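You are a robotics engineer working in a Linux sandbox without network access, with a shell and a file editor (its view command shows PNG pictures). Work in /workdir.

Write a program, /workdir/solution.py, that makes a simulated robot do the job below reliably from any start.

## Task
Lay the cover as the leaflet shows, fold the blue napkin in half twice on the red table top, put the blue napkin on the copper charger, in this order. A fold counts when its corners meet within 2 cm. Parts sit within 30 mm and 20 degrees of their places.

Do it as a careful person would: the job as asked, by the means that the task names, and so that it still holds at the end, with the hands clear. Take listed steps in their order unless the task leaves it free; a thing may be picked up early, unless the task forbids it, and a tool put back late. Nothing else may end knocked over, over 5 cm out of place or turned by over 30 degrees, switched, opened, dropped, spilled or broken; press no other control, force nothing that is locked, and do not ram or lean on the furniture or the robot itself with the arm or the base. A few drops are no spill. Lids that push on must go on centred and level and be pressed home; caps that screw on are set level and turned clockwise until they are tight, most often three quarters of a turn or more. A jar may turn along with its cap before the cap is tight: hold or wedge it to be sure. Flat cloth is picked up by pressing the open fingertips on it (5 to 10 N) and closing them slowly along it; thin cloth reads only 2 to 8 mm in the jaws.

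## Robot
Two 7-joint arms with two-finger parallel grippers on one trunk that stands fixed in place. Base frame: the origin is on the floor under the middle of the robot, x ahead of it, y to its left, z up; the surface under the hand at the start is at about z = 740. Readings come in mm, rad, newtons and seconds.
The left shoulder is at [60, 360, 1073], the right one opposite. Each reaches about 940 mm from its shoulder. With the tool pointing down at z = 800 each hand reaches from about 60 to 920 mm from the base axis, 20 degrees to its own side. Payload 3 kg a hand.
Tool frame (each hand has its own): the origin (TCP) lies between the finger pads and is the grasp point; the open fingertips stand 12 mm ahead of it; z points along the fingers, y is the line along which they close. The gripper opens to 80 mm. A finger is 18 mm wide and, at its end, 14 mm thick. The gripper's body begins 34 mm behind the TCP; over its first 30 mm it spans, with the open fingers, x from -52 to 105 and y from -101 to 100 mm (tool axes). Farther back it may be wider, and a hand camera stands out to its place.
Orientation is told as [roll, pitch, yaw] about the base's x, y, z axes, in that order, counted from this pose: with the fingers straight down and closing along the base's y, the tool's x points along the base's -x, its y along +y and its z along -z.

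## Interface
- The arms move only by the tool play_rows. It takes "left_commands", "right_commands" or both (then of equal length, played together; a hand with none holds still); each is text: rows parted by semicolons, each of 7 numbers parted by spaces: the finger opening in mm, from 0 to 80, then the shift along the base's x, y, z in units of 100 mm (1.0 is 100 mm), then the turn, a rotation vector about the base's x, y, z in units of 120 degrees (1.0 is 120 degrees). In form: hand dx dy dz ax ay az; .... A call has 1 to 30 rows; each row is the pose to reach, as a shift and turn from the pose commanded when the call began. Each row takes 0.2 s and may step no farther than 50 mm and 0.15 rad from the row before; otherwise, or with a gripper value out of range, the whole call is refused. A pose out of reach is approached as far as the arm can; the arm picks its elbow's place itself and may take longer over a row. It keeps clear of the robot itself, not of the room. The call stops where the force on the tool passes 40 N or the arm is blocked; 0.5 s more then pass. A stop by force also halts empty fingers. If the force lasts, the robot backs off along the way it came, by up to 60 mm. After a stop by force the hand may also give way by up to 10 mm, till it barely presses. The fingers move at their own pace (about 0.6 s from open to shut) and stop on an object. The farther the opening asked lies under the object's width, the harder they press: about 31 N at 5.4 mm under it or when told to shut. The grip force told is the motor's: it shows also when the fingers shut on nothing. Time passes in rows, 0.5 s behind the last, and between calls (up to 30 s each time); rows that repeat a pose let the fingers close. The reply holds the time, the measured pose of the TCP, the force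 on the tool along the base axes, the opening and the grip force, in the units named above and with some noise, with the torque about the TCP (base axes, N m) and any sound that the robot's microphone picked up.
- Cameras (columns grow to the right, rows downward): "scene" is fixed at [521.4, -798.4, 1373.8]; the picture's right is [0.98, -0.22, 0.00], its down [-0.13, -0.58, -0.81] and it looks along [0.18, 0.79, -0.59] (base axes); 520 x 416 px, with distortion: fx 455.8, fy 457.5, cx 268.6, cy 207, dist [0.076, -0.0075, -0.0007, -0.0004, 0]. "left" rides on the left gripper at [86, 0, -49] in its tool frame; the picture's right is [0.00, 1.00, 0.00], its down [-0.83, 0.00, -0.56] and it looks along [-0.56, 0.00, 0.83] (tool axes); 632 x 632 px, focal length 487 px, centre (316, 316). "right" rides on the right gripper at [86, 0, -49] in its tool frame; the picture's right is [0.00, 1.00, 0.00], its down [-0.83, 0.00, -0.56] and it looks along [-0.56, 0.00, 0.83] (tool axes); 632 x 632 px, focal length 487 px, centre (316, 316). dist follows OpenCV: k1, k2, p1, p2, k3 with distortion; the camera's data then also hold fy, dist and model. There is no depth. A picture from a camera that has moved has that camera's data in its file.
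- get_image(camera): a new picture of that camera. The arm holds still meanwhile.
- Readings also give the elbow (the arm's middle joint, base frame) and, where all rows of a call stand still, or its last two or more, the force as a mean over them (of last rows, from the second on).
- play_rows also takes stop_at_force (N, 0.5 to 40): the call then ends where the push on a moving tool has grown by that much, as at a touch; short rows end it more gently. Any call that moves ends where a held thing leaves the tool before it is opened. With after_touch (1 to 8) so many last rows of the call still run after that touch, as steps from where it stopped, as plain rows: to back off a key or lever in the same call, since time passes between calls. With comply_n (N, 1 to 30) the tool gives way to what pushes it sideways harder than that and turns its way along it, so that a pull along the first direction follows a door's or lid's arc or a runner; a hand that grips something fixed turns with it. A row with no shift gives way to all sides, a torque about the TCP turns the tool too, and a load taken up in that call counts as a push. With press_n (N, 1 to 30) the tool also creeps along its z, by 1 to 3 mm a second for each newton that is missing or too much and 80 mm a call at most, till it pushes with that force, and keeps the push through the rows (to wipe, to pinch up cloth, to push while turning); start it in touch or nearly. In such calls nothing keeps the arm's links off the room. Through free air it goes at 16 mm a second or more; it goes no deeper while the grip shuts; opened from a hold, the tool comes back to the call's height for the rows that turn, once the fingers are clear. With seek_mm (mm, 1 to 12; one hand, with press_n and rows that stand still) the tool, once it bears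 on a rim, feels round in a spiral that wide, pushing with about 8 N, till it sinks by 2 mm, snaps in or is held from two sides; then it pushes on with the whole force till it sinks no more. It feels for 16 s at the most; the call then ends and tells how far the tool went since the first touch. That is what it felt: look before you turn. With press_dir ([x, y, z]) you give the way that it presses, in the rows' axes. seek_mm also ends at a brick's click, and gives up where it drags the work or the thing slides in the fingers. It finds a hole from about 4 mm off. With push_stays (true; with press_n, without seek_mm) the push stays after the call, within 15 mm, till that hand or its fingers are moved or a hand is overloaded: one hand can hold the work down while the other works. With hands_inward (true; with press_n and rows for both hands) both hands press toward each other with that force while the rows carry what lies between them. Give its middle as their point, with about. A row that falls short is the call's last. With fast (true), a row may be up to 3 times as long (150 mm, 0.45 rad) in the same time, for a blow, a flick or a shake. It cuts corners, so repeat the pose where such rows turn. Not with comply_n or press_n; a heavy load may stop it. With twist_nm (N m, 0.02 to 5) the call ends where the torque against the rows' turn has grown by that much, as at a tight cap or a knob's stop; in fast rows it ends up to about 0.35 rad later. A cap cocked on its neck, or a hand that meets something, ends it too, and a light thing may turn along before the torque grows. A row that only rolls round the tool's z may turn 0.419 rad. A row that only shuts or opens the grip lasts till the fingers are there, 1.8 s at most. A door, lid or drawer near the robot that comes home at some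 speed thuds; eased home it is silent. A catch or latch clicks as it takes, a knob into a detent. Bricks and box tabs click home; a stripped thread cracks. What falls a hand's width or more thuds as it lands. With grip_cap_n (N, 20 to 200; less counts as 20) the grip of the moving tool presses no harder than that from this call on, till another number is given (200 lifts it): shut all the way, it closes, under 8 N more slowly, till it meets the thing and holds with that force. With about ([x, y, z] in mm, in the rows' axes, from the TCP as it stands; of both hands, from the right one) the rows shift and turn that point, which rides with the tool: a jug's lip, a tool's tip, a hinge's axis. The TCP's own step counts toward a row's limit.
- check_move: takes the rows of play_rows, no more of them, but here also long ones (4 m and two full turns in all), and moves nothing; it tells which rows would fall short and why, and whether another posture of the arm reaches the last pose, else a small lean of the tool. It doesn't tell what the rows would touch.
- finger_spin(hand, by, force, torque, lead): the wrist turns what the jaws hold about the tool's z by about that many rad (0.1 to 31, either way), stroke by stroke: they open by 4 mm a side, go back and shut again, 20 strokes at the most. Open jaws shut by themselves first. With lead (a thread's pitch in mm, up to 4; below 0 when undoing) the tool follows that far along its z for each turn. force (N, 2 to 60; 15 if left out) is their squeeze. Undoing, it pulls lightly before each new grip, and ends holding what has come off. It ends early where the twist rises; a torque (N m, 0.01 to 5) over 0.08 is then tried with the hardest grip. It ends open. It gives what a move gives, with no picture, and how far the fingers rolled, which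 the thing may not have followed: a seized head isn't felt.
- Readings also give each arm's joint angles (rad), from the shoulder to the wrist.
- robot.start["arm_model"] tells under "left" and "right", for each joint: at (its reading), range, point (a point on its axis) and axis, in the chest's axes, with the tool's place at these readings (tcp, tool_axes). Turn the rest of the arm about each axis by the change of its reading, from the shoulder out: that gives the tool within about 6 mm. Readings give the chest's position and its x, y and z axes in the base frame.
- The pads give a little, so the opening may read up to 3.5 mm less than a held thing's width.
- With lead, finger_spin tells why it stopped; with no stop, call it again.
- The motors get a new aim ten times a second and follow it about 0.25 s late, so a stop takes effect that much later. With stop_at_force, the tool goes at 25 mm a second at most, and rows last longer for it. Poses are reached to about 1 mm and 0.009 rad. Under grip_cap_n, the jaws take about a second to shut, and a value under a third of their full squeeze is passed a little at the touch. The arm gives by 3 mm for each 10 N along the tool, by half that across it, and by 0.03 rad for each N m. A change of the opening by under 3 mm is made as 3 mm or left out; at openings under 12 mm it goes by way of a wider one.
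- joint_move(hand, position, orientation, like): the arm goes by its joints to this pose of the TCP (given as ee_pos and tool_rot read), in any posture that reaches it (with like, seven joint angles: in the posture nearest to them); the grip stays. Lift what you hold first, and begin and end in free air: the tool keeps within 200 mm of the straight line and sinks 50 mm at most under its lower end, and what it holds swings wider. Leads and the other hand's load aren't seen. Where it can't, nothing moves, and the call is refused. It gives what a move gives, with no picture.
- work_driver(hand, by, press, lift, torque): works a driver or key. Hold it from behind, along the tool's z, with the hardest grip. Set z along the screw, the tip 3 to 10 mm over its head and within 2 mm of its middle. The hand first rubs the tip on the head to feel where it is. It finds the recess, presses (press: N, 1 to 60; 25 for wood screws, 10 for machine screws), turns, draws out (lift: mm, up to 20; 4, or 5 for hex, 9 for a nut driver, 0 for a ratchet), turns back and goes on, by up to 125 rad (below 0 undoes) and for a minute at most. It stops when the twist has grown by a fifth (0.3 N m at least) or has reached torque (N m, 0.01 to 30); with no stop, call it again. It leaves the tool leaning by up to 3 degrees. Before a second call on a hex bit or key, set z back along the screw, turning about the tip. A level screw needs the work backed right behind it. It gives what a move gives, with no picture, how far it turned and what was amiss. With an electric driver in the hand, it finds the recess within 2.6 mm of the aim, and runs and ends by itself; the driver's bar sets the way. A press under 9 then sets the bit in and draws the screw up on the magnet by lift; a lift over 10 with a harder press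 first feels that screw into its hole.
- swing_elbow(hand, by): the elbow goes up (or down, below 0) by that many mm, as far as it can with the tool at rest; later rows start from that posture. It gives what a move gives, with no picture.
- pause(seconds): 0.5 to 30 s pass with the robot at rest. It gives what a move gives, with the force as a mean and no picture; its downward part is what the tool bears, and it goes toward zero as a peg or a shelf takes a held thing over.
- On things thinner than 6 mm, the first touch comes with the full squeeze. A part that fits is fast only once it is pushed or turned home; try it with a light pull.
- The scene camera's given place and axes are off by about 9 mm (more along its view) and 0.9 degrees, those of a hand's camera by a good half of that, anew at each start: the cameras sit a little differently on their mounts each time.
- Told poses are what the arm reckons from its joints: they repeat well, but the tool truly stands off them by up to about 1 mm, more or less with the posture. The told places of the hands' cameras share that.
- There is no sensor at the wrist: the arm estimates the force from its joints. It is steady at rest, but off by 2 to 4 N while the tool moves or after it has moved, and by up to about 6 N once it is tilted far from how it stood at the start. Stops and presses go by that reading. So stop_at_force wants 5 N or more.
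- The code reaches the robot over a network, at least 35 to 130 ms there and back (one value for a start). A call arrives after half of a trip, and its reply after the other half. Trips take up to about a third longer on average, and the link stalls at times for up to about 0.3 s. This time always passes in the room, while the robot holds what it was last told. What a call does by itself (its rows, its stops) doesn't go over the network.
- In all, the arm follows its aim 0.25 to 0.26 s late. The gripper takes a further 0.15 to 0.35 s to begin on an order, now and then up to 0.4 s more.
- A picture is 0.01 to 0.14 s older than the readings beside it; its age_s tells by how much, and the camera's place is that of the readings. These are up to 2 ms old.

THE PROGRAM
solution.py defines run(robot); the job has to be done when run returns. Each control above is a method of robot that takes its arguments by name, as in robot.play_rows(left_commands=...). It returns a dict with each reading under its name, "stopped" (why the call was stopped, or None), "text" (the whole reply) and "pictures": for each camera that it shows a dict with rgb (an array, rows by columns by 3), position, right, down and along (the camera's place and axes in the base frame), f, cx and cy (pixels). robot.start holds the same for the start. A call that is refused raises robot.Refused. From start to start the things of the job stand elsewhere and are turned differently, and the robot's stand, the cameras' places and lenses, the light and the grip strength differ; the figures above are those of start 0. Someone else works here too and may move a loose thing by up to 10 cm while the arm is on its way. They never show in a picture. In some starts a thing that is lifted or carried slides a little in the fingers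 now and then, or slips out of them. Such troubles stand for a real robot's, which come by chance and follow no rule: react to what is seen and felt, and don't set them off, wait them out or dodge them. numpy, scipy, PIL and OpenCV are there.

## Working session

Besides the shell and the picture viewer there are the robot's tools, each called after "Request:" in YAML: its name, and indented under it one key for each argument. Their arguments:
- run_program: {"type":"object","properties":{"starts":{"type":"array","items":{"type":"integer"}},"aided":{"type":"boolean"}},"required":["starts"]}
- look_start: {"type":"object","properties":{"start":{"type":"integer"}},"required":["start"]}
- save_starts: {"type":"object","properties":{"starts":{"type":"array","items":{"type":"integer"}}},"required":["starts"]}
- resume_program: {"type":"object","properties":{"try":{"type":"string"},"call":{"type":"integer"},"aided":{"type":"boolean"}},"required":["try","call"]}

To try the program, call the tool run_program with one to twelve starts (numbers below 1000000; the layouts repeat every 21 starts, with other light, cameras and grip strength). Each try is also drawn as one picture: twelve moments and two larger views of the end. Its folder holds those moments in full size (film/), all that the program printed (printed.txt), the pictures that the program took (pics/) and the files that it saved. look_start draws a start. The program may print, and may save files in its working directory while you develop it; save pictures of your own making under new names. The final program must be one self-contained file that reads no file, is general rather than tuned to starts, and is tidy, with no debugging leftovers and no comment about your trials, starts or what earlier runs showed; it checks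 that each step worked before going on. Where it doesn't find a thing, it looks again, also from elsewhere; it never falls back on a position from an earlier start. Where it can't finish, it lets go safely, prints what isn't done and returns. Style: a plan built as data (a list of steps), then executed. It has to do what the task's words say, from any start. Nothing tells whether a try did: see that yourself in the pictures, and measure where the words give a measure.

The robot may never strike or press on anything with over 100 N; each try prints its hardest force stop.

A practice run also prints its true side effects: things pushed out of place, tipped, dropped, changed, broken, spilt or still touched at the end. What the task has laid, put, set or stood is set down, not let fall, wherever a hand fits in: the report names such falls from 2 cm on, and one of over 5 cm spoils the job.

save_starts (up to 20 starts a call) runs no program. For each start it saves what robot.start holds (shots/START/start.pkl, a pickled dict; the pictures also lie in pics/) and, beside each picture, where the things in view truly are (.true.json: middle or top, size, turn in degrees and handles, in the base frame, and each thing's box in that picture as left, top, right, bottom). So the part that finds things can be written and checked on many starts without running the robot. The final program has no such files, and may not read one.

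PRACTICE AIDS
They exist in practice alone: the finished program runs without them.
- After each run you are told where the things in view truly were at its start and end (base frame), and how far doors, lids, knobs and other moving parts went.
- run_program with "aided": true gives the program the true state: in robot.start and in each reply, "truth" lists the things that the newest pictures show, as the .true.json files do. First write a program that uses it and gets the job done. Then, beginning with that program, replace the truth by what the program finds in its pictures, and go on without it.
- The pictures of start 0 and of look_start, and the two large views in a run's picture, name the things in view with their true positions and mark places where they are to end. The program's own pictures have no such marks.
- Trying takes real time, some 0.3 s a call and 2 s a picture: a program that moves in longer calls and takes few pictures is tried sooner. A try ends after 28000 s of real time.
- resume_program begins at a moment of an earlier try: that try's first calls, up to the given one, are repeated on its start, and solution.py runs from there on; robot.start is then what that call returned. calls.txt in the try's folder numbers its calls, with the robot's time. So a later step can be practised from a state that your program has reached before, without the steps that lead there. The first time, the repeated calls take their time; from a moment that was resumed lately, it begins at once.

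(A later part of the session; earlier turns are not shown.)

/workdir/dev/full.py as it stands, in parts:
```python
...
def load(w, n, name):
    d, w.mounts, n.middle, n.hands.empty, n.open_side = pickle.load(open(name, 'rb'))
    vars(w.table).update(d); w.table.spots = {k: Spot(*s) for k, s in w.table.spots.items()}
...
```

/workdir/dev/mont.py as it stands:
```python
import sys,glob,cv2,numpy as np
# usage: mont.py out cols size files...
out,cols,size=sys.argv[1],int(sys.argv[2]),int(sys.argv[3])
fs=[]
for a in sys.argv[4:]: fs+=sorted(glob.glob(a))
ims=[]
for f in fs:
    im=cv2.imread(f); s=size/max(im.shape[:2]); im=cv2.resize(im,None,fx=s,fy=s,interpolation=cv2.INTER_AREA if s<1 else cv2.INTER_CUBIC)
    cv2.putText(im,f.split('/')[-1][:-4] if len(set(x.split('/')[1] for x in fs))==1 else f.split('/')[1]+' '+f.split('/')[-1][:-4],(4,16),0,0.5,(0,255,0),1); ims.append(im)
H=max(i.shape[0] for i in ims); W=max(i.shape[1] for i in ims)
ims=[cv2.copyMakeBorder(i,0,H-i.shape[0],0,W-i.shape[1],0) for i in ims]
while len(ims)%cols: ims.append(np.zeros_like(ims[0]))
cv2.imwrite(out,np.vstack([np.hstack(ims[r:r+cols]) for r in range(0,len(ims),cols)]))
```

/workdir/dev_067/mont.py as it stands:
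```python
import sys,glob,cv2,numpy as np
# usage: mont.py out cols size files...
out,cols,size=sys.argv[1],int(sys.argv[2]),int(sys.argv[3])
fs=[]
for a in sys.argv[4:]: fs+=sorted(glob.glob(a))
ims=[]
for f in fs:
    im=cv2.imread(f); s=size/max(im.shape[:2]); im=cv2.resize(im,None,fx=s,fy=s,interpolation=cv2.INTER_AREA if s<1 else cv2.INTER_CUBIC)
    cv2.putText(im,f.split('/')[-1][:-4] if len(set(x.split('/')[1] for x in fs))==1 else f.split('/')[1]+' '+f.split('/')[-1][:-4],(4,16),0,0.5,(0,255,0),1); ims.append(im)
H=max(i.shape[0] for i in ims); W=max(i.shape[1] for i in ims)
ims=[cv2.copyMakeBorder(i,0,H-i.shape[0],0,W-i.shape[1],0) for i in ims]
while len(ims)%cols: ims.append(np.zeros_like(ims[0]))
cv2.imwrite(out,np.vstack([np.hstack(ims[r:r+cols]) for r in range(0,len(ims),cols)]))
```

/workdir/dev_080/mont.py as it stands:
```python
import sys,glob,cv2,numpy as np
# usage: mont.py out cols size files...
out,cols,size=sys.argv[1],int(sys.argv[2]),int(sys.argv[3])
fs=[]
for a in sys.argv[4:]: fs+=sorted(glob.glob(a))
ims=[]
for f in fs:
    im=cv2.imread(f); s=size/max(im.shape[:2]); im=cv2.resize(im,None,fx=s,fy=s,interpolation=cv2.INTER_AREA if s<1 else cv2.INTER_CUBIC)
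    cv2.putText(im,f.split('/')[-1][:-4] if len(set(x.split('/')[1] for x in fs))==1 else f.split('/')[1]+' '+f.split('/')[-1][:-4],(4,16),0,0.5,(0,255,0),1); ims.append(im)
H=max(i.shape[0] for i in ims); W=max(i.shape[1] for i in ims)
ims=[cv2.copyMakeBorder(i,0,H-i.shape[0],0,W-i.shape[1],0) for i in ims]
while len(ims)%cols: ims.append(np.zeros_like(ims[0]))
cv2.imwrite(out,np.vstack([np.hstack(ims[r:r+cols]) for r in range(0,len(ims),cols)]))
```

Request:
run_program:
  starts: [3010,4001,4002,4003,4004,4005,4006,4007,4008,4009]
  aided: true

```text
start 3010: the program ran to its end; ended at 731 s after 397 calls; force stops 0; side effects: none; picture: runs/084_start3010/film.png
truly, at the start (base frame, mm): dessert fork middle [856.0, 373.0, 746.0], turned -95.0 degrees; dessert spoon middle [741.0, 402.0, 747.0], turned -103.0 degrees; blue shot glass middle [840.0, 228.0, 774.0], turned -97.0 degrees; pink favour box middle [871.0, -311.0, 761.0], turned -49.0 degrees; gold tea light middle [731.0, 201.0, 755.0], turned -123.0 degrees; blue napkin middle [588.0, 320.0, 758.0], its own corners [[619.0, 404.0, 742.0], [673.0, 274.0, 741.0], [638.0, 204.0, 741.0], [505.0, 328.0, 741.0]], 29% lying open; red table top top [810.0, 100.0, 740.0], turned -90.0 degrees; cover charger top [650.0, -70.0, 745.0], turned -90.0 degrees; copper charger middle [650.0, -70.0, 747.0], turned -90.0 degrees
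truly, at the end (base frame, mm): dessert fork middle [629.0, 111.0, 746.0], turned 0.0 degrees; dessert spoon middle [626.0, -264.0, 747.0], turned 0.0 degrees; blue shot glass middle [798.0, -210.0, 774.0], turned -157.0 degrees; pink favour box middle [805.0, 59.0, 761.0], turned 0.0 degrees; gold tea light middle [844.0, -69.0, 755.0], turned 162.0 degrees; blue napkin middle [646.0, -63.0, 748.0], its own corners [[560.0, -138.0, 747.0], [557.0, -134.0, 747.0], [559.0, -134.0, 750.0], [561.0, -136.0, 750.0]], 26% lying open; cover charger top [645.0, -68.0, 745.0], turned -89.0 degrees
DONE ['F1 11', 'F2 9', 'F3 5', 'F4 5']

start 4001: the program ran to its end; ended at 730 s after 383 calls; force stops 0; side effects: none; picture: runs/084_start4001/film.png
truly, at the start (base frame, mm): dessert fork middle [902.0, 306.0, 746.0], turned -121.0 degrees; dessert spoon middle [773.0, 303.0, 747.0], turned -95.0 degrees; blue shot glass middle [764.0, 153.0, 774.0], turned -60.0 degrees; pink favour box middle [729.0, -399.0, 761.0], turned -93.0 degrees; gold tea light middle [748.0, 47.0, 755.0], turned -88.0 degrees; blue napkin middle [588.0, 220.0, 758.0], its own corners [[619.0, 304.0, 742.0], [673.0, 174.0, 741.0], [638.0, 104.0, 741.0], [505.0, 228.0, 741.0]], 29% lying open; red table top top [810.0, 0.0, 740.0], turned -90.0 degrees; cover charger top [650.0, -170.0, 745.0], turned -90.0 degrees; copper charger middle [650.0, -170.0, 747.0], turned -90.0 degrees
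truly, at the end (base frame, mm): dessert fork middle [630.0, 13.0, 746.0], turned 0.0 degrees; dessert spoon middle [626.0, -360.0, 747.0], turned 0.0 degrees; blue shot glass middle [798.0, -312.0, 774.0], turned -76.0 degrees; pink favour box middle [809.0, -44.0, 761.0], turned -91.0 degrees; gold tea light middle [843.0, -173.0, 755.0], turned -103.0 degrees; blue napkin middle [647.0, -162.0, 748.0], its own corners [[562.0, -239.0, 747.0], [561.0, -236.0, 747.0], [561.0, -234.0, 750.0], [563.0, -236.0, 751.0]], 26% lying open; red table top top [810.0, 0.0, 740.0], turned -90.0 degrees; cover charger top [646.0, -169.0, 745.0], turned -89.0 degrees
DONE ['F1 9', 'F2 6', 'F3 6', 'F4 6']

start 4002: the program ran to its end; ended at 747 s after 397 calls; force stops 0; side effects: none; picture: runs/084_start4002/film.png
truly, at the start (base frame, mm): dessert fork middle [841.0, 216.0, 746.0], turned -107.0 degrees; dessert spoon middle [721.0, 243.0, 747.0], turned -83.0 degrees; blue shot glass middle [703.0, 57.0, 774.0], turned -76.0 degrees; pink favour box middle [738.0, -407.0, 761.0], turned -91.0 degrees; gold tea light middle [803.0, 57.0, 755.0], turned -71.0 degrees; blue napkin middle [588.0, 220.0, 758.0], its own corners [[619.0, 304.0, 742.0], [673.0, 174.0, 741.0], [638.0, 104.0, 741.0], [505.0, 228.0, 741.0]], 29% lying open; red table top top [810.0, 0.0, 740.0], turned -90.0 degrees; cover charger top [650.0, -170.0, 745.0], turned -90.0 degrees; copper charger middle [650.0, -170.0, 747.0], turned -90.0 degrees
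truly, at the end (base frame, mm): dessert fork middle [634.0, 14.0, 746.0], turned 0.0 degrees; dessert spoon middle [627.0, -362.0, 747.0], turned -1.0 degrees; blue shot glass middle [799.0, -311.0, 774.0], turned -107.0 degrees; pink favour box middle [811.0, -42.0, 761.0], turned 180.0 degrees; gold tea light middle [845.0, -171.0, 755.0], turned -101.0 degrees; blue napkin middle [652.0, -150.0, 752.0], its own corners [[618.0, -139.0, 746.0], [701.0, -80.0, 746.0], [548.0, -225.0, 765.0], [566.0, -233.0, 746.0]], 27% lying open; cover charger top [649.0, -170.0, 745.0], turned -90.0 degrees
UNDONE ['F1 7', 'F2 6', 'F3 6', '11@744 the napkin measures 181 by 164 mm, not 166 by 166']

start 4003: the program ran to its end; ended at 696 s after 381 calls; force stops 0; side effects: none; picture: runs/084_start4003/film.png
truly, at the start (base frame, mm): dessert fork middle [850.0, 287.0, 746.0], turned -96.0 degrees; dessert spoon middle [761.0, 247.0, 747.0], turned -101.0 degrees; blue shot glass middle [680.0, 106.0, 774.0], turned -60.0 degrees; pink favour box middle [670.0, -462.0, 761.0], turned -80.0 degrees; gold tea light middle [842.0, -21.0, 755.0], turned -86.0 degrees; blue napkin middle [588.0, 220.0, 758.0], its own corners [[619.0, 304.0, 742.0], [673.0, 174.0, 741.0], [638.0, 104.0, 741.0], [505.0, 228.0, 741.0]], 29% lying open; red table top top [810.0, 0.0, 740.0], turned -90.0 degrees; cover charger top [650.0, -170.0, 745.0], turned -90.0 degrees; copper charger middle [650.0, -170.0, 747.0], turned -90.0 degrees
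truly, at the end (base frame, mm): dessert fork middle [630.0, 13.0, 746.0], turned -1.0 degrees; dessert spoon middle [628.0, -359.0, 747.0], turned 0.0 degrees; blue shot glass middle [799.0, -311.0, 774.0], turned -31.0 degrees; pink favour box middle [807.0, -42.0, 761.0], turned -90.0 degrees; gold tea light middle [843.0, -171.0, 755.0], turned -129.0 degrees; blue napkin middle [644.0, -160.0, 749.0], its own corners [[562.0, -236.0, 747.0], [558.0, -233.0, 747.0], [560.0, -230.0, 757.0], [563.0, -237.0, 751.0]], 26% lying open; cover charger top [645.0, -167.0, 745.0], turned -88.0 degrees
UNDONE ['F1 9', 'F2 13', 'F3 12', "11@692 the napkin's top layers do not lie flat"]

start 4004: the program ran to its end; ended at 527 s after 289 calls; force stops 0; side effects: none; picture: runs/084_start4004/film.png
truly, at the start (base frame, mm): dessert fork middle [823.0, 237.0, 746.0], turned -71.0 degrees; dessert spoon middle [727.0, 195.0, 747.0], turned -85.0 degrees; blue shot glass middle [734.0, 9.0, 774.0], turned -78.0 degrees; pink favour box middle [896.0, -381.0, 761.0], turned -64.0 degrees; gold tea light middle [732.0, -69.0, 755.0], turned -70.0 degrees; blue napkin middle [588.0, 120.0, 758.0], its own corners [[619.0, 204.0, 742.0], [673.0, 74.0, 741.0], [638.0, 4.0, 741.0], [505.0, 128.0, 741.0]], 29% lying open; red table top top [810.0, -100.0, 740.0], turned -90.0 degrees; cover charger top [650.0, -270.0, 745.0], turned -90.0 degrees; copper charger middle [650.0, -270.0, 747.0], turned -90.0 degrees
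truly, at the end (base frame, mm): dessert fork middle [626.0, -86.0, 746.0], turned 0.0 degrees; dessert spoon middle [632.0, -454.0, 747.0], turned 2.0 degrees; blue shot glass middle [797.0, -410.0, 774.0], turned -107.0 degrees; pink favour box middle [800.0, -141.0, 761.0], turned -92.0 degrees; gold tea light middle [839.0, -269.0, 755.0], turned -129.0 degrees; blue napkin middle [549.0, 186.0, 747.0], its own corners [[622.0, 86.0, 741.0], [621.0, 81.0, 741.0], [508.0, 192.0, 746.0], [563.0, 224.0, 742.0]], 25% lying open; red table top top [810.0, -100.0, 740.0], turned -90.0 degrees; cover charger top [650.0, -270.0, 745.0], turned -90.0 degrees; copper charger middle [650.0, -270.0, 747.0], turned -90.0 degrees
UNDONE ['F1 12', '9@521 the napkin measures 132 by 202 mm, not 166 by 166']

start 4005: the program ran to its end; ended at 718 s after 379 calls; force stops 0; side effects: none; picture: runs/084_start4005/film.png
truly, at the start (base frame, mm): dessert fork middle [820.0, 270.0, 746.0], turned -93.0 degrees; dessert spoon middle [899.0, 374.0, 747.0], turned -91.0 degrees; blue shot glass middle [742.0, 152.0, 774.0], turned -56.0 degrees; pink favour box middle [687.0, -308.0, 761.0], turned -95.0 degrees; gold tea light middle [821.0, 135.0, 755.0], turned -104.0 degrees; blue napkin middle [588.0, 320.0, 758.0], its own corners [[619.0, 404.0, 742.0], [673.0, 274.0, 741.0], [638.0, 204.0, 741.0], [505.0, 328.0, 741.0]], 29% lying open; red table top top [810.0, 100.0, 740.0], turned -90.0 degrees; cover charger top [650.0, -70.0, 745.0], turned -90.0 degrees; copper charger middle [650.0, -70.0, 747.0], turned -90.0 degrees; leaflet middle [1004.0, -42.0, 873.0], turned -95.0 degrees
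truly, at the end (base frame, mm): dessert fork middle [629.0, 113.0, 746.0], turned 0.0 degrees; dessert spoon middle [633.0, -260.0, 747.0], turned 0.0 degrees; blue shot glass middle [798.0, -210.0, 774.0], turned -87.0 degrees; pink favour box middle [808.0, 59.0, 761.0], turned 0.0 degrees; gold tea light middle [843.0, -71.0, 755.0], turned -45.0 degrees; blue napkin middle [640.0, -67.0, 748.0], its own corners [[550.0, -133.0, 748.0], [546.0, -129.0, 748.0], [550.0, -128.0, 757.0], [550.0, -130.0, 754.0]], 26% lying open; red table top top [810.0, 100.0, 740.0], turned -90.0 degrees; cover charger top [645.0, -70.0, 745.0], turned -90.0 degrees
DONE ['F1 12', 'F2 8', 'F3 5', 'F4 10']

start 4006: the program ran to its end; ended at 354 s after 197 calls; force stops 0; side effects: none; picture: runs/084_start4006/film.png
truly, at the start (base frame, mm): dessert fork middle [818.0, 240.0, 746.0], turned -72.0 degrees; dessert spoon middle [730.0, 326.0, 747.0], turned -83.0 degrees; blue shot glass middle [734.0, 144.0, 774.0], turned -102.0 degrees; pink favour box middle [872.0, -389.0, 761.0], turned -56.0 degrees; gold tea light middle [762.0, 44.0, 755.0], turned -114.0 degrees; blue napkin middle [588.0, 220.0, 758.0], its own corners [[619.0, 304.0, 742.0], [673.0, 174.0, 741.0], [638.0, 104.0, 741.0], [505.0, 228.0, 741.0]], 29% lying open; red table top top [810.0, 0.0, 740.0], turned -90.0 degrees; cover charger top [650.0, -170.0, 745.0], turned -90.0 degrees; copper charger middle [650.0, -170.0, 747.0], turned -90.0 degrees
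truly, at the end (base frame, mm): dessert fork middle [632.0, 13.0, 746.0], turned 0.0 degrees; dessert spoon middle [628.0, -359.0, 747.0], turned 0.0 degrees; blue shot glass middle [799.0, -309.0, 774.0], turned -116.0 degrees; pink favour box middle [806.0, -41.0, 761.0], turned 0.0 degrees; gold tea light middle [843.0, -172.0, 755.0], turned -84.0 degrees; blue napkin middle [537.0, 224.0, 756.0], its own corners [[576.0, 188.0, 741.0], [551.0, 221.0, 742.0], [710.0, 179.0, 741.0], [528.0, 155.0, 746.0]], 24% lying open; red table top top [810.0, 0.0, 740.0], turned -90.0 degrees; cover charger top [650.0, -170.0, 745.0], turned -90.0 degrees
UNDONE ['6@335 the napkin is not in the left hand']

start 4007: the program ran to its end; ended at 1737 s after 525 calls; force stops 0; side effects: none; picture: runs/084_start4007/film.png
truly, at the start (base frame, mm): dessert fork middle [882.0, 181.0, 746.0], turned -104.0 degrees; dessert spoon middle [756.0, 203.0, 747.0], turned -93.0 degrees; blue shot glass middle [702.0, 33.0, 774.0], turned -123.0 degrees; pink favour box middle [801.0, -474.0, 761.0], turned -84.0 degrees; gold tea light middle [785.0, -49.0, 755.0], turned -119.0 degrees; blue napkin middle [588.0, 120.0, 758.0], its own corners [[619.0, 204.0, 742.0], [673.0, 74.0, 741.0], [638.0, 4.0, 741.0], [505.0, 128.0, 741.0]], 29% lying open; red table top top [810.0, -100.0, 740.0], turned -90.0 degrees; cover charger top [650.0, -270.0, 745.0], turned -90.0 degrees; copper charger middle [650.0, -270.0, 747.0], turned -90.0 degrees; leaflet middle [1002.0, -268.0, 873.0], turned -88.0 degrees
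truly, at the end (base frame, mm): dessert fork middle [882.0, 181.0, 746.0], turned -104.0 degrees; dessert spoon middle [756.0, 203.0, 747.0], turned -93.0 degrees; blue shot glass middle [702.0, 33.0, 774.0], turned -123.0 degrees; pink favour box middle [801.0, -474.0, 761.0], turned -84.0 degrees; gold tea light middle [785.0, -49.0, 755.0], turned -119.0 degrees; blue napkin middle [588.0, 120.0, 758.0], its own corners [[619.0, 204.0, 742.0], [673.0, 74.0, 741.0], [638.0, 4.0, 741.0], [505.0, 128.0, 741.0]], 29% lying open; red table top top [810.0, -100.0, 740.0], turned -90.0 degrees; cover charger top [650.0, -270.0, 745.0], turned -90.0 degrees; copper charger middle [650.0, -270.0, 747.0], turned -90.0 degrees
UNDONE ['1@470 the fork does not stay in its place', '1@890 the fork does not stay in its place', '1@1312 the fork does not stay in its place', '1@1737 the fork does not stay in its place']

start 4008: the program ran to its end; ended at 681 s after 382 calls; force stops 0; side effects: none; picture: runs/084_start4008/film.png
truly, at the start (base frame, mm): dessert fork middle [851.0, 292.0, 746.0], turned -96.0 degrees; dessert spoon middle [746.0, 280.0, 747.0], turned -112.0 degrees; blue shot glass middle [709.0, 80.0, 774.0], turned -62.0 degrees; pink favour box middle [845.0, -295.0, 761.0], turned -75.0 degrees; gold tea light middle [864.0, -77.0, 755.0], turned -85.0 degrees; blue napkin middle [588.0, 220.0, 758.0], its own corners [[619.0, 305.0, 742.0], [673.0, 174.0, 741.0], [638.0, 104.0, 741.0], [505.0, 228.0, 741.0]], 29% lying open; red table top top [810.0, 0.0, 740.0], turned -90.0 degrees; cover charger top [650.0, -170.0, 745.0], turned -90.0 degrees; copper charger middle [650.0, -170.0, 747.0], turned -90.0 degrees
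truly, at the end (base frame, mm): dessert fork middle [631.0, 12.0, 746.0], turned 0.0 degrees; dessert spoon middle [627.0, -364.0, 747.0], turned 0.0 degrees; blue shot glass middle [799.0, -311.0, 774.0], turned -92.0 degrees; pink favour box middle [810.0, -41.0, 761.0], turned -90.0 degrees; gold tea light middle [844.0, -172.0, 755.0], turned 154.0 degrees; blue napkin middle [647.0, -159.0, 748.0], its own corners [[565.0, -236.0, 746.0], [563.0, -234.0, 746.0], [558.0, -232.0, 750.0], [563.0, -232.0, 749.0]], 26% lying open; red table top top [810.0, 0.0, 740.0], turned -90.0 degrees; cover charger top [644.0, -167.0, 745.0], turned -89.0 degrees
DONE ['F1 9', 'F2 7', 'F3 5', 'F4 9']

start 4009: the program ran to its end; ended at 637 s after 364 calls; force stops 1, the hardest at 40 N; side effects: none; picture: runs/084_start4009/film.png
truly, at the start (base frame, mm): dessert fork middle [845.0, 333.0, 746.0], turned -72.0 degrees; dessert spoon middle [725.0, 281.0, 747.0], turned -84.0 degrees; blue shot glass middle [820.0, 122.0, 774.0], turned -116.0 degrees; pink favour box middle [777.0, -384.0, 761.0], turned -53.0 degrees; gold tea light middle [701.0, 106.0, 755.0], turned -86.0 degrees; blue napkin middle [588.0, 220.0, 758.0], its own corners [[619.0, 304.0, 742.0], [673.0, 174.0, 741.0], [638.0, 104.0, 741.0], [505.0, 228.0, 741.0]], 29% lying open; red table top top [810.0, 0.0, 740.0], turned -90.0 degrees; cover charger top [650.0, -170.0, 745.0], turned -90.0 degrees; copper charger middle [650.0, -170.0, 747.0], turned -90.0 degrees; leaflet middle [968.0, -25.0, 873.0], turned -90.0 degrees
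truly, at the end (base frame, mm): dessert fork middle [629.0, 10.0, 746.0], turned 0.0 degrees; dessert spoon middle [626.0, -360.0, 747.0], turned 0.0 degrees; blue shot glass middle [808.0, -240.0, 760.0], turned 163.0 degrees; pink favour box middle [805.0, -42.0, 761.0], turned -89.0 degrees; blue napkin middle [588.0, 220.0, 758.0], its own corners [[619.0, 304.0, 742.0], [673.0, 174.0, 741.0], [638.0, 104.0, 741.0], [505.0, 228.0, 741.0]], 29% lying open; cover charger top [650.0, -170.0, 745.0], turned -90.0 degrees; copper charger middle [650.0, -170.0, 747.0], turned -90.0 degrees; leaflet middle [968.0, -25.0, 873.0], turned -90.0 degrees
UNDONE ['5@418 the glass is not to be seen', '5@512 the glass is not to be seen', '5@626 the glass is not to be seen', '5@637 no way to bring the tea light to its place']
```

```bash
cd /workdir; tail -14 runs/084_start4002/log.txt | cut -c1-330; echo; tail -6 runs/084_start4003/log.txt | cut -c1-250; echo; tail -22 runs/084_start4004/log.txt | cut -c1-330; echo; tail -14 runs/084_start4006/log.txt | cut -c1-330; echo; head -9 runs/084_start4007/log.txt | cut -c1-200; echo; head -24 runs/084_start4009/log.txt | cut -c1-330
```

```text
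    T 662  [[28, 255, 2], [31, 257, 1], [31, 258, 6], [29, 258, 5]] open 0.25 top 12 sides [4, 3, 5, 2] max 5
    end [-8, 415] expected [-18, 423]
    end [-10, 254] expected [-18, 258]
    end [-27, 413] expected [-18, 415]
    end [-26, 252] expected [-18, 254]
  scoop [[-27, 389], [-26, 269]]
    T 698 before [[-16, 247, -22], [-15, 251, -22], [-28, 252, -4], [-22, 252, -17]] open 0.25 top 13 sides [9, 4, 22, 14] max 22
   widths [6.6, 2.6]
   can True [[141, 337, 1389], [240, -270, 1330]]
  open [[152, 68], [142, -52]] [4.5, 2.6] [[24, -17, -95], [-24, -17, 85]]
    T 726 held [[167, 32, 6], [246, 93, 5], [121, -58, 58], [138, -66, 25]] open 0.23 top 58 sides [103, 99, 202, 37] max 202
  look 744 [[126, 97], [98, -63], [299, -67], [289, 101]] size 181 164 turn -5 miss [10, 7, 24, 13] fill 0.95
    T 744  [[167, 32, 6], [250, 91, 6], [98, -55, 25], [116, -63, 6]] open 0.27 top 27 sides [107, 101, 211, 27] max 211
put the napkin on the charger: the napkin measures 181 by 164 mm, not 166 by 166

   can True [[141, 343, 1389], [240, -266, 1328]]
  open [[152, 65], [142, -49]] [3.1, 3.1] [[24, -17, -95], [-24, -17, 85]]
    T 675 held [[131, -65, 40], [132, -63, 38], [131, -61, 44], [132, -66, 39]] open 0.22 top 45 sides [1, 3, 6, 7] max 7
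  look 692 [[123, 104], [109, -67], [270, -78], [284, 94]] size 161 171 turn -4 miss [5, 6, 6, 3] fill 0.98
    T 692  [[112, -66, 7], [108, -63, 7], [110, -60, 17], [113, -67, 11]] open 0.26 top 29 sides [4, 5, 10, 9] max 11
put the napkin on the charger: the napkin's top layers do not lie flat

    T 451 held [[322, 387, 27], [313, 367, 6], [-15, 364, -1], [-13, 376, 25]] open 0.5 top 29 sides [335, 30, 328, 28] max 339
  look 472 [[-24, 524], [-17, 361], [315, 366], [318, 527]] size 337 162 turn 1 miss [5, 4, 8, 3] fill 0.98
    T 472  [[319, 377, 1], [313, 367, 1], [-15, 361, -3], [-12, 372, 0]] open 0.5 top 15 sides [331, 11, 328, 11] max 334
== 9 fold it in half again  call 252 T 472
  look 473 [[-24, 524], [-17, 361], [315, 366], [318, 527]] size 337 162 turn 1 miss [5, 3, 9, 4] fill 0.98
    T 473  [[319, 377, 1], [313, 367, 1], [-15, 361, -3], [-12, 372, 0]] open 0.5 top 15 sides [331, 11, 328, 11] max 334
    end [-27, 518] expected [-24, 524]
    end [-16, 366] expected [-17, 361]
  scoop [[-27, 493], [-16, 383]]
    T 479 before [[319, 377, 1], [313, 367, 1], [-15, 361, -3], [-12, 372, 0]] open 0.5 top 15 sides [331, 11, 328, 11] max 334
   widths [1.8, 2.0]
    end [204, 508] expected [190, 522]
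    end [189, 351] expected [190, 355]
    T 498 free [[192, 355, 1], [192, 351, 1], [25, 362, 176], [25, 378, 181]] open 0.27 top 182 sides [246, 4, 242, 16] max 246
    end [183, 507] expected [190, 522]
    end [169, 350] expected [190, 355]
    T 502 free [[173, 354, 1], [172, 350, 1], [25, 362, 176], [25, 378, 181]] open 0.26 top 182 sides [234, 4, 228, 16] max 234
  open [[145, 479], [143, 368]] [1.8, 2.0] [[-15, -18, -91], [15, -18, 89]]
    T 506 held [[175, 355, 1], [174, 350, 1], [146, 347, 30], [146, 363, 34]] open 0.25 top 37 sides [44, 5, 40, 16] max 45
  look 521 [[23, 531], [47, 350], [172, 350], [162, 573]] size 132 202 turn 1 miss [14, 7, 3, 31] fill 0.96
    T 521  [[175, 355, 1], [174, 350, 1], [62, 462, 6], [117, 494, 2]] open 0.25 top 33 sides [150, 5, 158, 63] max 158
fold it in half again: the napkin measures 132 by 202 mm, not 166 by 166

  take_hem False area 0.28
  corners left [([218, 340], 164, 94, [40, 40], 0.09), ([186, 275], 140, 82, [30, 75], 0.01), ([218, 403], -168, 72, [22, 30], 0.06), ([229, 419], 125, 68, [16, 22], 0.07), ([93, 273], 50, 100, [16, 75], 0.2), ([45, 314], 85, 63, [30, 40], 0.03)]
  corners left [([322, 372], -163, 95, [30, 55], 0.02), ([181, 243], 122, 84, [55, 75], 0.02)]
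  pinch left True [294, 371, -119] 1.9 0.0
  corners right [([178, 237], 118, 86, [75, 75], 0.02)]
  pinch right False [159, 257, 74] 40.0 0.0
  corners right [([176, 233], 117, 88, [55, 55], 0.02)]
  pinch right True [153, 261, 73] 2.2 0.0
  take_corners True area 0.28
   STOP 334.6 stopped in row 2 (left hand): the held thing left the tool; the commanded pose is now the measured one [] {'left': ([552, 377, 1077, 0, 0, -90], [551, 376, 1077, 0, 0, -90], [88, 361, 1398]), 'right': ([551, 68, 1077, 0, 0, 90], [551, 67, 1077, 0, 0, 90], [243, -295, 1336])}
spread the napkin: the napkin is not in the left hand
  let go [[-21, 601], [230, 356]] [0.0, 2.2]
    T 345 held [[125, 359, 1], [100, 392, 1], [239, 341, 25], [77, 326, 5]] open 0.23 top 65 sides [58, 41, 149, 163] max 163
   STOP 347.6 fell short ['right hand out of reach, approached as far as the arm can: row 3 (row 3: the arm is stretched; short by 7.0 mm and 0.0 rad)'] {'right': ([699, 181, 806, 0, -16, 90], [711, 181, 817, 0, -16, 90], [314, -160, 1028])}

== 0 look the table over  call 0 T 0
== 1 lay the fork  call 37 T 51
  63 pull fork Spot(xy=array([888., 174.]), yaw=np.float64(-104.31063337186578)) [902, 212, 759, 0, 30, -173] [829, 229, 759, 0, 30, -173]
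  77 pull fork Spot(xy=array([888., 174.]), yaw=np.float64(-104.25633925626249)) [902, 212, 759, 0, 30, -173] [829, 229, 759, 0, 30, -173]
  91 pull fork Spot(xy=array([888., 175.]), yaw=np.float64(-104.22082065901759)) [903, 213, 759, 0, 30, -173] [829, 229, 759, 0, 30, -173]
  105 pull fork Spot(xy=array([888., 174.]), yaw=np.float64(-104.20572910593569)) [903, 213, 759, 0, 30, -173] [830, 229, 759, 0, 30, -173]
  119 pull fork Spot(xy=array([888., 174.]), yaw=np.float64(-104.29355472615924)) [902, 213, 759, 0, 30, -173] [829, 229, 759, 0, 30, -173]
  133 pull fork Spot(xy=array([888., 174.]), yaw=np.float64(-104.28210953208037)) [902, 212, 759, 0, 30, -173] [829, 229, 759, 0, 30, -173]
  147 pull fork Spot(xy=array([887., 175.]), yaw=np.float64(-104.24047782394149)) [902, 213, 759, 0, 30, -173] [829, 230, 759, 0, 30, -173]

== 0 look the table over  call 0 T 0
== 1 lay the fork  call 39 T 55
  67 fork left c72 [848, 333, -72]->[631, 13, 0] lift 82
  82 pull fork Spot(xy=array([939., 327.]), yaw=np.float64(-65.26619846770222)) [937, 336, 759, 0, 38, -182] [862, 339, 759, 0, 38, -182]
  109 fork left c88 [866, 329, -65]->[631, 13, 0] lift 96
== 2 lay the spoon  call 75 T 133
  146 spoon left c103 [728, 281, -84]->[590, 60, 0] lift 96
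  180 spoon right c62 [594, 61, 0]->[630, -360, 0] lift 56
== 3 lay the glass  call 107 T 200
  210 glass left c60 [823, 121, 0]->[550, 60, 0] lift 82
  239 glass right c40 [550, 63, 0]->[800, -311, 0] lift 42
== 4 lay the favour box  call 137 T 258
  264 favour box right c83 [780, -384, 37]->[810, -42, 0] lift 96
moving the favour box: something is in the way at its place
  297 favour box right c75 [782, -386, 37]->[810, -42, 0] lift 42
   STOP 307.4 stopped in row 3 (right hand): the held thing left the tool; the commanded pose is now the measured one [] {'right': ([781, -386, 806, 0, -10, 37], [782, -386, 806, 0, -10, 37], [341, -446, 1215])}
moving the favour box: the right hand did not get there (stopped in row 3 (right hand): the held thing left the tool; the commanded pose is now the measured one)
   STOP 311.2 stopped in row 1 (right hand): the force on the tool passed its limit at 40 N (the readings are from after the stop); the commanded pose is now the measured one [] {'right': ([781, -385, 796, 0, -10, 37], [781, -386, 795, 0, -10, 37], [344, -445, 1210])}
  315 favour box right c75 [789, -386, 44]->[810, -42, 0] lift 42
== 5 lay the tea light  call 179 T 335
lay the tea light: the glass is not to be seen
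== 5 lay the tea light  call 234 T 418
lay the tea light: the glass is not to be seen
== 5 lay the tea light  call 293 T 512
```

```bash
cd /workdir; awk '$1>=141 && $1<=168' runs/084_start4009/q.txt | sed -e 's/(\[[^]]*\], \[[^]]*\]) //' | cut -c1-150; awk '$1>=39 && $1<=56' runs/084_start4007/q.txt | cut -c1-100; python - <<'EOF'
import pickle,glob,numpy as np
np.set_printoptions(precision=1,suppress=True)
for f in sorted(glob.glob('/workdir/runs/08[34]_*/s_3[0-9].pkl')+glob.glob('/workdir/runs/08[34]_*/s_4[0-9].pkl')):
    d,m,*_=pickle.load(open(f,'rb')); print(f[14:],d['charger'],m['left'],m['right'],{k[:2]:np.round(v[0]).tolist() for k,v in d['spots'].items() if k in('fork','spoon')})
EOF
```

```text
142 268 ([780, -384, 830, 0, -20, 37], [-0.6, 0.8, 0.5, 1.7, -0.3, 0.5, -0.6]) 
144 272 ([780, -384, 764, 0, -20, 37], [-0.5, 1.0, 0.5, 1.6, -0.3, 0.4, -0.6]) 
145 274 ([780, -384, 764, 0, -20, 37], [-0.5, 1.0, 0.5, 1.6, -0.3, 0.4, -0.6]) 
146 276 ([779, -384, 860, 0, -20, 37], [-0.6, 0.8, 0.6, 1.7, -0.3, 0.5, -0.6]) 
147 278 ([809, -42, 861, 0, -20, 0], [0.3, 1.0, 0.1, 1.2, -0.4, 0.7, 0.6]) 
148 282 ([810, -41, 792, 0, -20, 0], [0.3, 1.1, 0.1, 1.2, -0.4, 0.6, 0.7]) stopped in row 16 (right hand)
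149 283 ([810, -41, 792, 0, -20, 0], [0.3, 1.1, 0.1, 1.2, -0.4, 0.6, 0.7]) stopped in row 3 (right hand):
150 287 ([779, -384, 885, 1, -20, 36], [-0.6, 0.7, 0.6, 1.7, -0.2, 0.5, -0.6]) 
151 291 ([780, -385, 792, 0, -20, 36], [-0.5, 0.9, 0.5, 1.7, -0.3, 0.4, -0.6]) stopped in row 21 (right hand)
152 292 ([780, -384, 792, 0, -20, 37], [-0.5, 0.9, 0.5, 1.7, -0.3, 0.4, -0.6]) stopped in row 3 (right hand):
153 293 ([780, -384, 792, 0, -20, 37], [-0.5, 0.9, 0.5, 1.7, -0.3, 0.4, -0.6]) 
154 294 ([780, -384, 828, 0, -20, 37], [-0.5, 0.8, 0.5, 1.7, -0.3, 0.4, -0.6]) 
155 297 ([728, -383, 959, 0, 10, -1], [-0.3, 0.6, 0.3, 1.5, -0.2, 1.3, 0.1]) 
157 301 ([781, -386, 828, 0, -10, 37], [-0.4, 0.8, 0.4, 1.6, -0.3, 0.7, -0.5]) 
159 304 ([782, -386, 763, 0, -10, 37], [-0.4, 1.0, 0.4, 1.5, -0.4, 0.6, -0.5]) 
160 306 ([782, -386, 764, 0, -10, 37], [-0.4, 1.0, 0.4, 1.5, -0.4, 0.6, -0.5]) 
161 307 ([781, -386, 806, 0, -10, 37], [-0.4, 0.9, 0.4, 1.6, -0.3, 0.6, -0.5]) stopped in row 3 (right hand):
162 309 ([781, -386, 795, 0, -10, 37], [-0.4, 0.9, 0.4, 1.6, -0.3, 0.6, -0.5]) stopped in row 4 (right hand):
163 310 ([781, -386, 795, 0, -10, 37], [-0.4, 0.9, 0.4, 1.6, -0.3, 0.6, -0.5]) stopped in row 3 (right hand):
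164 311 ([781, -385, 796, 0, -10, 37], [-0.4, 0.9, 0.4, 1.6, -0.3, 0.6, -0.5]) stopped in row 1 (right hand):
165 312 ([782, -386, 828, 0, -10, 37], [-0.4, 0.8, 0.4, 1.6, -0.3, 0.7, -0.5]) 
166 315 ([730, -384, 959, 0, 10, -1], [-0.3, 0.6, 0.3, 1.5, -0.2, 1.3, 0.1]) 
168 318 ([790, -386, 828, 0, -10, 44], [-0.4, 0.9, 0.5, 1.5, -0.3, 0.7, -0.7]) 
39 56 ([430, 431, 1051, 0, 0, 0], [-0.1, -0.5, -0.1, 2.6, -0.0, 1.0, -0.2]) ([626, -277, 1143, 0, 15
41 60 ([430, 430, 1050, 0, 0, 0], [-0.1, -0.5, -0.1, 2.6, -0.0, 1.0, -0.2]) ([430, -430, 1050, 0, 0,
42 63 ([792, 192, 947, 0, 0, -7], [0.2, 0.8, 0.1, 1.2, -0.1, 1.1, 0.1]) ([430, -430, 1050, 0, 0, 0],
44 70 ([902, 212, 824, 0, 30, -173], [0.0, 1.2, 0.3, 1.0, -0.7, 0.5, -2.4]) ([430, -430, 1050, 0, 0,
46 77 ([800, 187, 947, 0, 0, -7], [0.1, 0.8, 0.1, 1.2, -0.1, 1.2, 0.2]) ([430, -430, 1050, 0, 0, 0],
48 85 ([902, 212, 824, 0, 30, -173], [0.0, 1.2, 0.3, 1.0, -0.7, 0.5, -2.4]) ([430, -430, 1050, 0, 0,
50 91 ([800, 186, 947, 0, 0, -8], [0.1, 0.8, 0.1, 1.2, -0.1, 1.2, 0.1]) ([430, -430, 1050, 0, 0, 0],
52 99 ([903, 213, 824, 0, 30, -173], [0.0, 1.2, 0.3, 1.0, -0.7, 0.5, -2.4]) ([430, -430, 1050, 0, 0,
54 105 ([800, 187, 947, 0, 0, -7], [0.1, 0.8, 0.1, 1.2, -0.1, 1.2, 0.2]) ([430, -430, 1050, 0, 0, 0]
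56 113 ([903, 213, 824, 0, 30, -173], [0.0, 1.2, 0.3, 1.0, -0.7, 0.5, -2.4]) ([430, -430, 1050, 0, 0
083_start3001/s_39.pkl [ 649.1 -170.3] [-3.8  7.3 18.6  0.   0.2  0.1] [4.6 0.9 4.4 0.1 0.4 0.1] {'fo': [845.0, 332.0], 'sp': [726.0, 280.0]}
083_start3002/s_39.pkl [ 650.2 -169.6] [-0.9  1.5  6.8 -0.  -0.1  0.1] [-0.6  4.4  5.5  0.2 -0.2 -0.1] {'fo': [918.0, 312.0], 'sp': [760.0, 306.0]}
083_start3010/s_41.pkl [649.9 -70.1] [-3.7  8.7  4.2  0.4 -0.3 -0.1] [-3.7  0.6  2.6  0.1  0.  -0.4] {'fo': [855.0, 370.0], 'sp': [741.0, 403.0]}
083_start3017/s_37.pkl [ 649.9 -269.2] [-4.3  7.5  6.5  1.4  0.3  0.4] [ 3.6  0.6 -0.9  0.7  0.3 -0.1] {'fo': [822.0, 236.0], 'sp': [730.0, 196.0]}
083_start3020/s_37.pkl [ 651.4 -269.5] [-2.1  4.1  5.7  0.8  0.2  0.6] [ 3.6  1.8 10.3  0.4 -0.2  0.1] {'fo': [880.0, 181.0], 'sp': [760.0, 206.0]}
084_start3010/s_41.pkl [649.7 -70.2] [-7.8  8.1  4.3  0.4  0.3 -0.8] [-4.3  0.1  2.8  0.1  0.1 -0.5] {'fo': [852.0, 373.0], 'sp': [742.0, 403.0]}
084_start4001/s_39.pkl [ 650.  -170.4] [-0.1  2.2 -8.6  0.8  0.2  0.7] [-6.   2.  -8.2  0.9  0.6  0.3] {'fo': [901.0, 303.0], 'sp': [776.0, 302.0]}
084_start4002/s_42.pkl [ 651.1 -170.7] [7.1 0.7 1.2 0.3 0.  0.7] [-0.5  3.   6.7  1.7 -0.3  0. ] {'fo': [844.0, 214.0], 'sp': [727.0, 244.0]}
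084_start4003/s_39.pkl [ 650.4 -170.1] [-0.7 11.2  8.5  0.6  0.9  0.6] [ 0.3  4.1 -0.2  0.1 -0.5 -0.6] {'fo': [852.0, 283.0], 'sp': [765.0, 247.0]}
084_start4004/s_37.pkl [ 648.6 -268.9] [-7.6  7.9  4.2  0.9  0.7  0.9] [-0.3  9.4 -6.3  0.3  0.1  0.2] {'fo': [821.0, 234.0], 'sp': [729.0, 198.0]}
084_start4005/s_41.pkl [650.5 -70.5] [-2.9  7.9 -5.7  0.2  0.   0.5] [-1.2  2.   4.2  0.5 -0.1  0.2] {'fo': [821.0, 268.0], 'sp': [901.0, 374.0]}
084_start4006/s_39.pkl [ 651.  -170.8] [-4.5  7.8 -4.9  1.2  0.4  0.1] [-9.6 11.9 -4.3  0.6  0.1 -0.1] {'fo': [820.0, 237.0], 'sp': [732.0, 328.0]}
084_start4007/s_37.pkl [ 650.1 -270.1] [-3.1 10.9  5.   1.2  0.8 -0. ] [ 1.2  5.1  5.2  0.2 -0.6 -0.1] {'fo': [880.0, 179.0], 'sp': [759.0, 206.0]}
084_start4008/s_39.pkl [ 651.3 -170.4] [-3.2  6.5 -6.7  0.5 -0.   0.7] [-4.9  0.5 -4.6  0.1 -0.4  0.1] {'fo': [855.0, 287.0], 'sp': [752.0, 280.0]}
084_start4009/s_39.pkl [ 650.5 -170.8] [-0.5  2.3  3.6  0.5 -0.6  0.8] [-3.3  4.7  8.5  0.   0.2  0.5] {'fo': [846.0, 332.0], 'sp': [727.0, 280.0]}
```

View /workdir/runs/084_start4009/film.png

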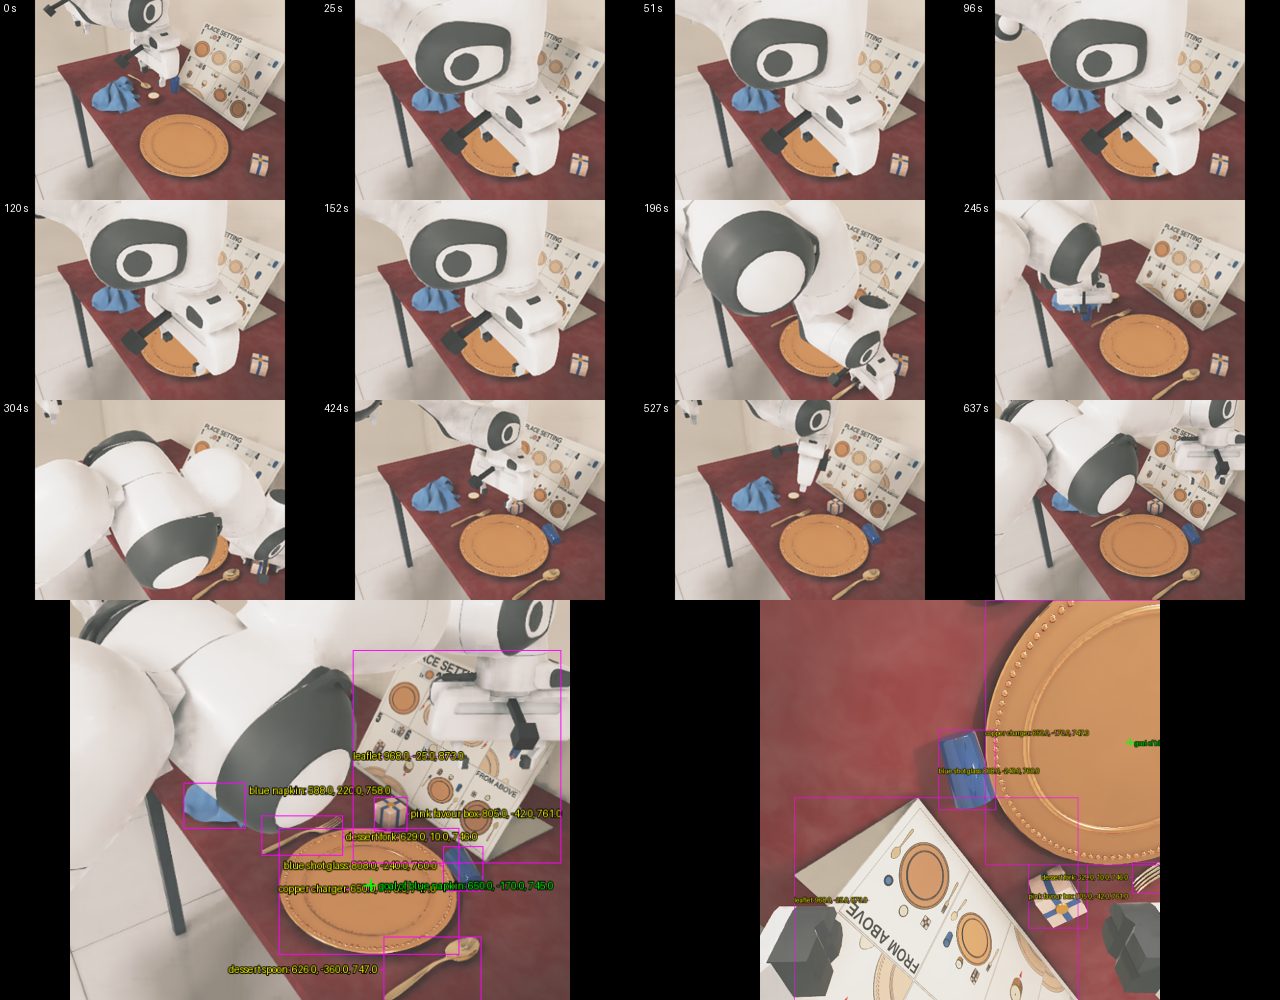

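```bash
cd /workdir; grep -h "taut" runs/08[034]*/log.txt runs/078*/log.txt runs/073*/log.txt | awk '{print $2}' | tr '\n' ' '; echo; for r in 4002 4003 4004; do ls runs/084_start$r/pics/*.png | sed 's/.*\///' | sort -n | tail -16 | tr '\n' ' '; echo; done; ls runs/084_start4007/pics | head -8; grep -h "widths" runs/08[34]*/log.txt | tr '\n' ' '; grep -h -A0 "scoop" runs/08[34]*/log.txt | tr '\n' ' '
```

```text
295 281 291 276 299 280 295 285 307 275 297 282 305 304 281 287 282 299 281 307 273 301 288 299 279 281 281 295 280 295 275 311 285 306 277 299 285 291 284 291 279 299 285 307 277 the 295 280 the 303 280 303 282 303 295 284 303 
372_left.png 373_scene.png 384_left.png 385_scene.png 386_scene.png 390_right.png 393_left.png 394_scene.png 402_left.png 403_right.png 414_left.png 415_right.png 416_scene.png 426_scene.png 434_right.png 435_scene.png 
355_left.png 356_scene.png 367_left.png 368_scene.png 379_left.png 380_scene.png 381_scene.png 385_right.png 388_left.png 389_scene.png 397_left.png 398_right.png 399_scene.png 409_scene.png 417_right.png 418_scene.png 
287_scene.png 288_scene.png 290_left.png 291_scene.png 295_left.png 296_right.png 297_scene.png 305_left.png 306_right.png 307_scene.png 310_left.png 311_right.png 312_scene.png 314_scene.png 321_left.png 322_scene.png 
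000_left.json
000_left.png
000_right.json
000_right.png
000_scene.json
000_scene.png
001_right.json
001_right.png
   widths [1.7, 1.7]    widths [2.2, 2.2]    widths [5.0, 3.1]    widths [1.9, 1.9]    widths [2.4, 2.2]    widths [3.5, 3.2]    widths [1.6, 1.6]    widths [2.3, 2.1]    widths [1.8, 1.8]    widths [2.1, 2.1]    widths [2.4, 5.2]    widths [1.7, 1.7]    widths [2.3, 2.3]    widths [4.0, 3.6]    widths [1.6, 1.6]    widths [2.1, 2.3]    widths [3.2, 3.0]    widths [1.6, 1.6]    widths [2.2, 2.2]    widths [3.3, 3.1]    widths [1.8, 1.8]    widths [2.2, 2.2]    widths [6.6, 2.6]    widths [1.7, 1.7]    widths [2.2, 2.2]    widths [4.5, 3.4]    widths [1.5, 1.5]    widths [1.8, 2.0]    widths [1.6, 1.6]    widths [2.2, 2.2]    widths [3.6, 3.4]    widths [1.8, 1.8]    widths [2.2, 2.2]    widths [3.7, 3.1]   scoop [[-17, 532], [-15, 266]] --   scoop [[-18, 409], [-15, 293]] --   scoop [[-27, 407], [-21, 288]] --   scoop [[-19, 538], [-16, 269]] --   scoop [[-16, 406], [-16, 288]] --   scoop [[-19, 413], [-23, 289]] --   scoop [[-15, 524], [-13, 254]] --   scoop [[-16, 402], [-15, 282]] --   scoop [[-17, 537], [-11, 268]] --   scoop [[-18, 504], [-11, 387]] --   scoop [[-27, 519], [-14, 394]] --   scoop [[-19, 542], [-15, 277]] --   scoop [[-20, 504], [-14, 391]] --   scoop [[-24, 507], [-20, 391]] --   scoop [[-17, 540], [-14, 268]] --   scoop [[-22, 405], [-18, 284]] --   scoop [[-27, 387], [-18, 263]] --   scoop [[-18, 538], [-16, 270]] --   scoop [[-14, 402], [-19, 284]] --   scoop [[-26, 387], [-20, 267]] --   scoop [[-18, 524], [-16, 255]] --   scoop [[-14, 410], [-19, 291]] --   scoop [[-27, 389], [-26, 269]] --   scoop [[-20, 520], [-15, 256]] --   scoop [[-23, 404], [-16, 288]] --   scoop [[-26, 394], [-19, 280]] --   scoop [[-21, 540], [-11, 276]] --   scoop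 [[-27, 493], [-16, 383]] --   scoop [[-19, 563], [-13, 294]] --   scoop [[-20, 394], [-18, 274]] --   scoop [[-22, 393], [-22, 273]] --   scoop [[-22, 555], [-13, 290]] --   scoop [[-20, 397], [-18, 282]] --   scoop [[-26, 394], [-17, 276]] 
```

```bash
cd /workdir; A=runs/084_start4002/pics; B=runs/084_start4003/pics; C=runs/084_start4004/pics; python dev/mont.py tmp/a.png 5 380 $A/402_left.png $A/414_left.png $A/415_right.png $A/416_scene.png $A/434_right.png $B/397_left.png $B/398_right.png $B/399_scene.png $B/409_scene.png $B/417_right.png $C/310_left.png $C/311_right.png $C/314_scene.png $C/321_left.png $C/322_scene.png
```

```text
(no output)
```

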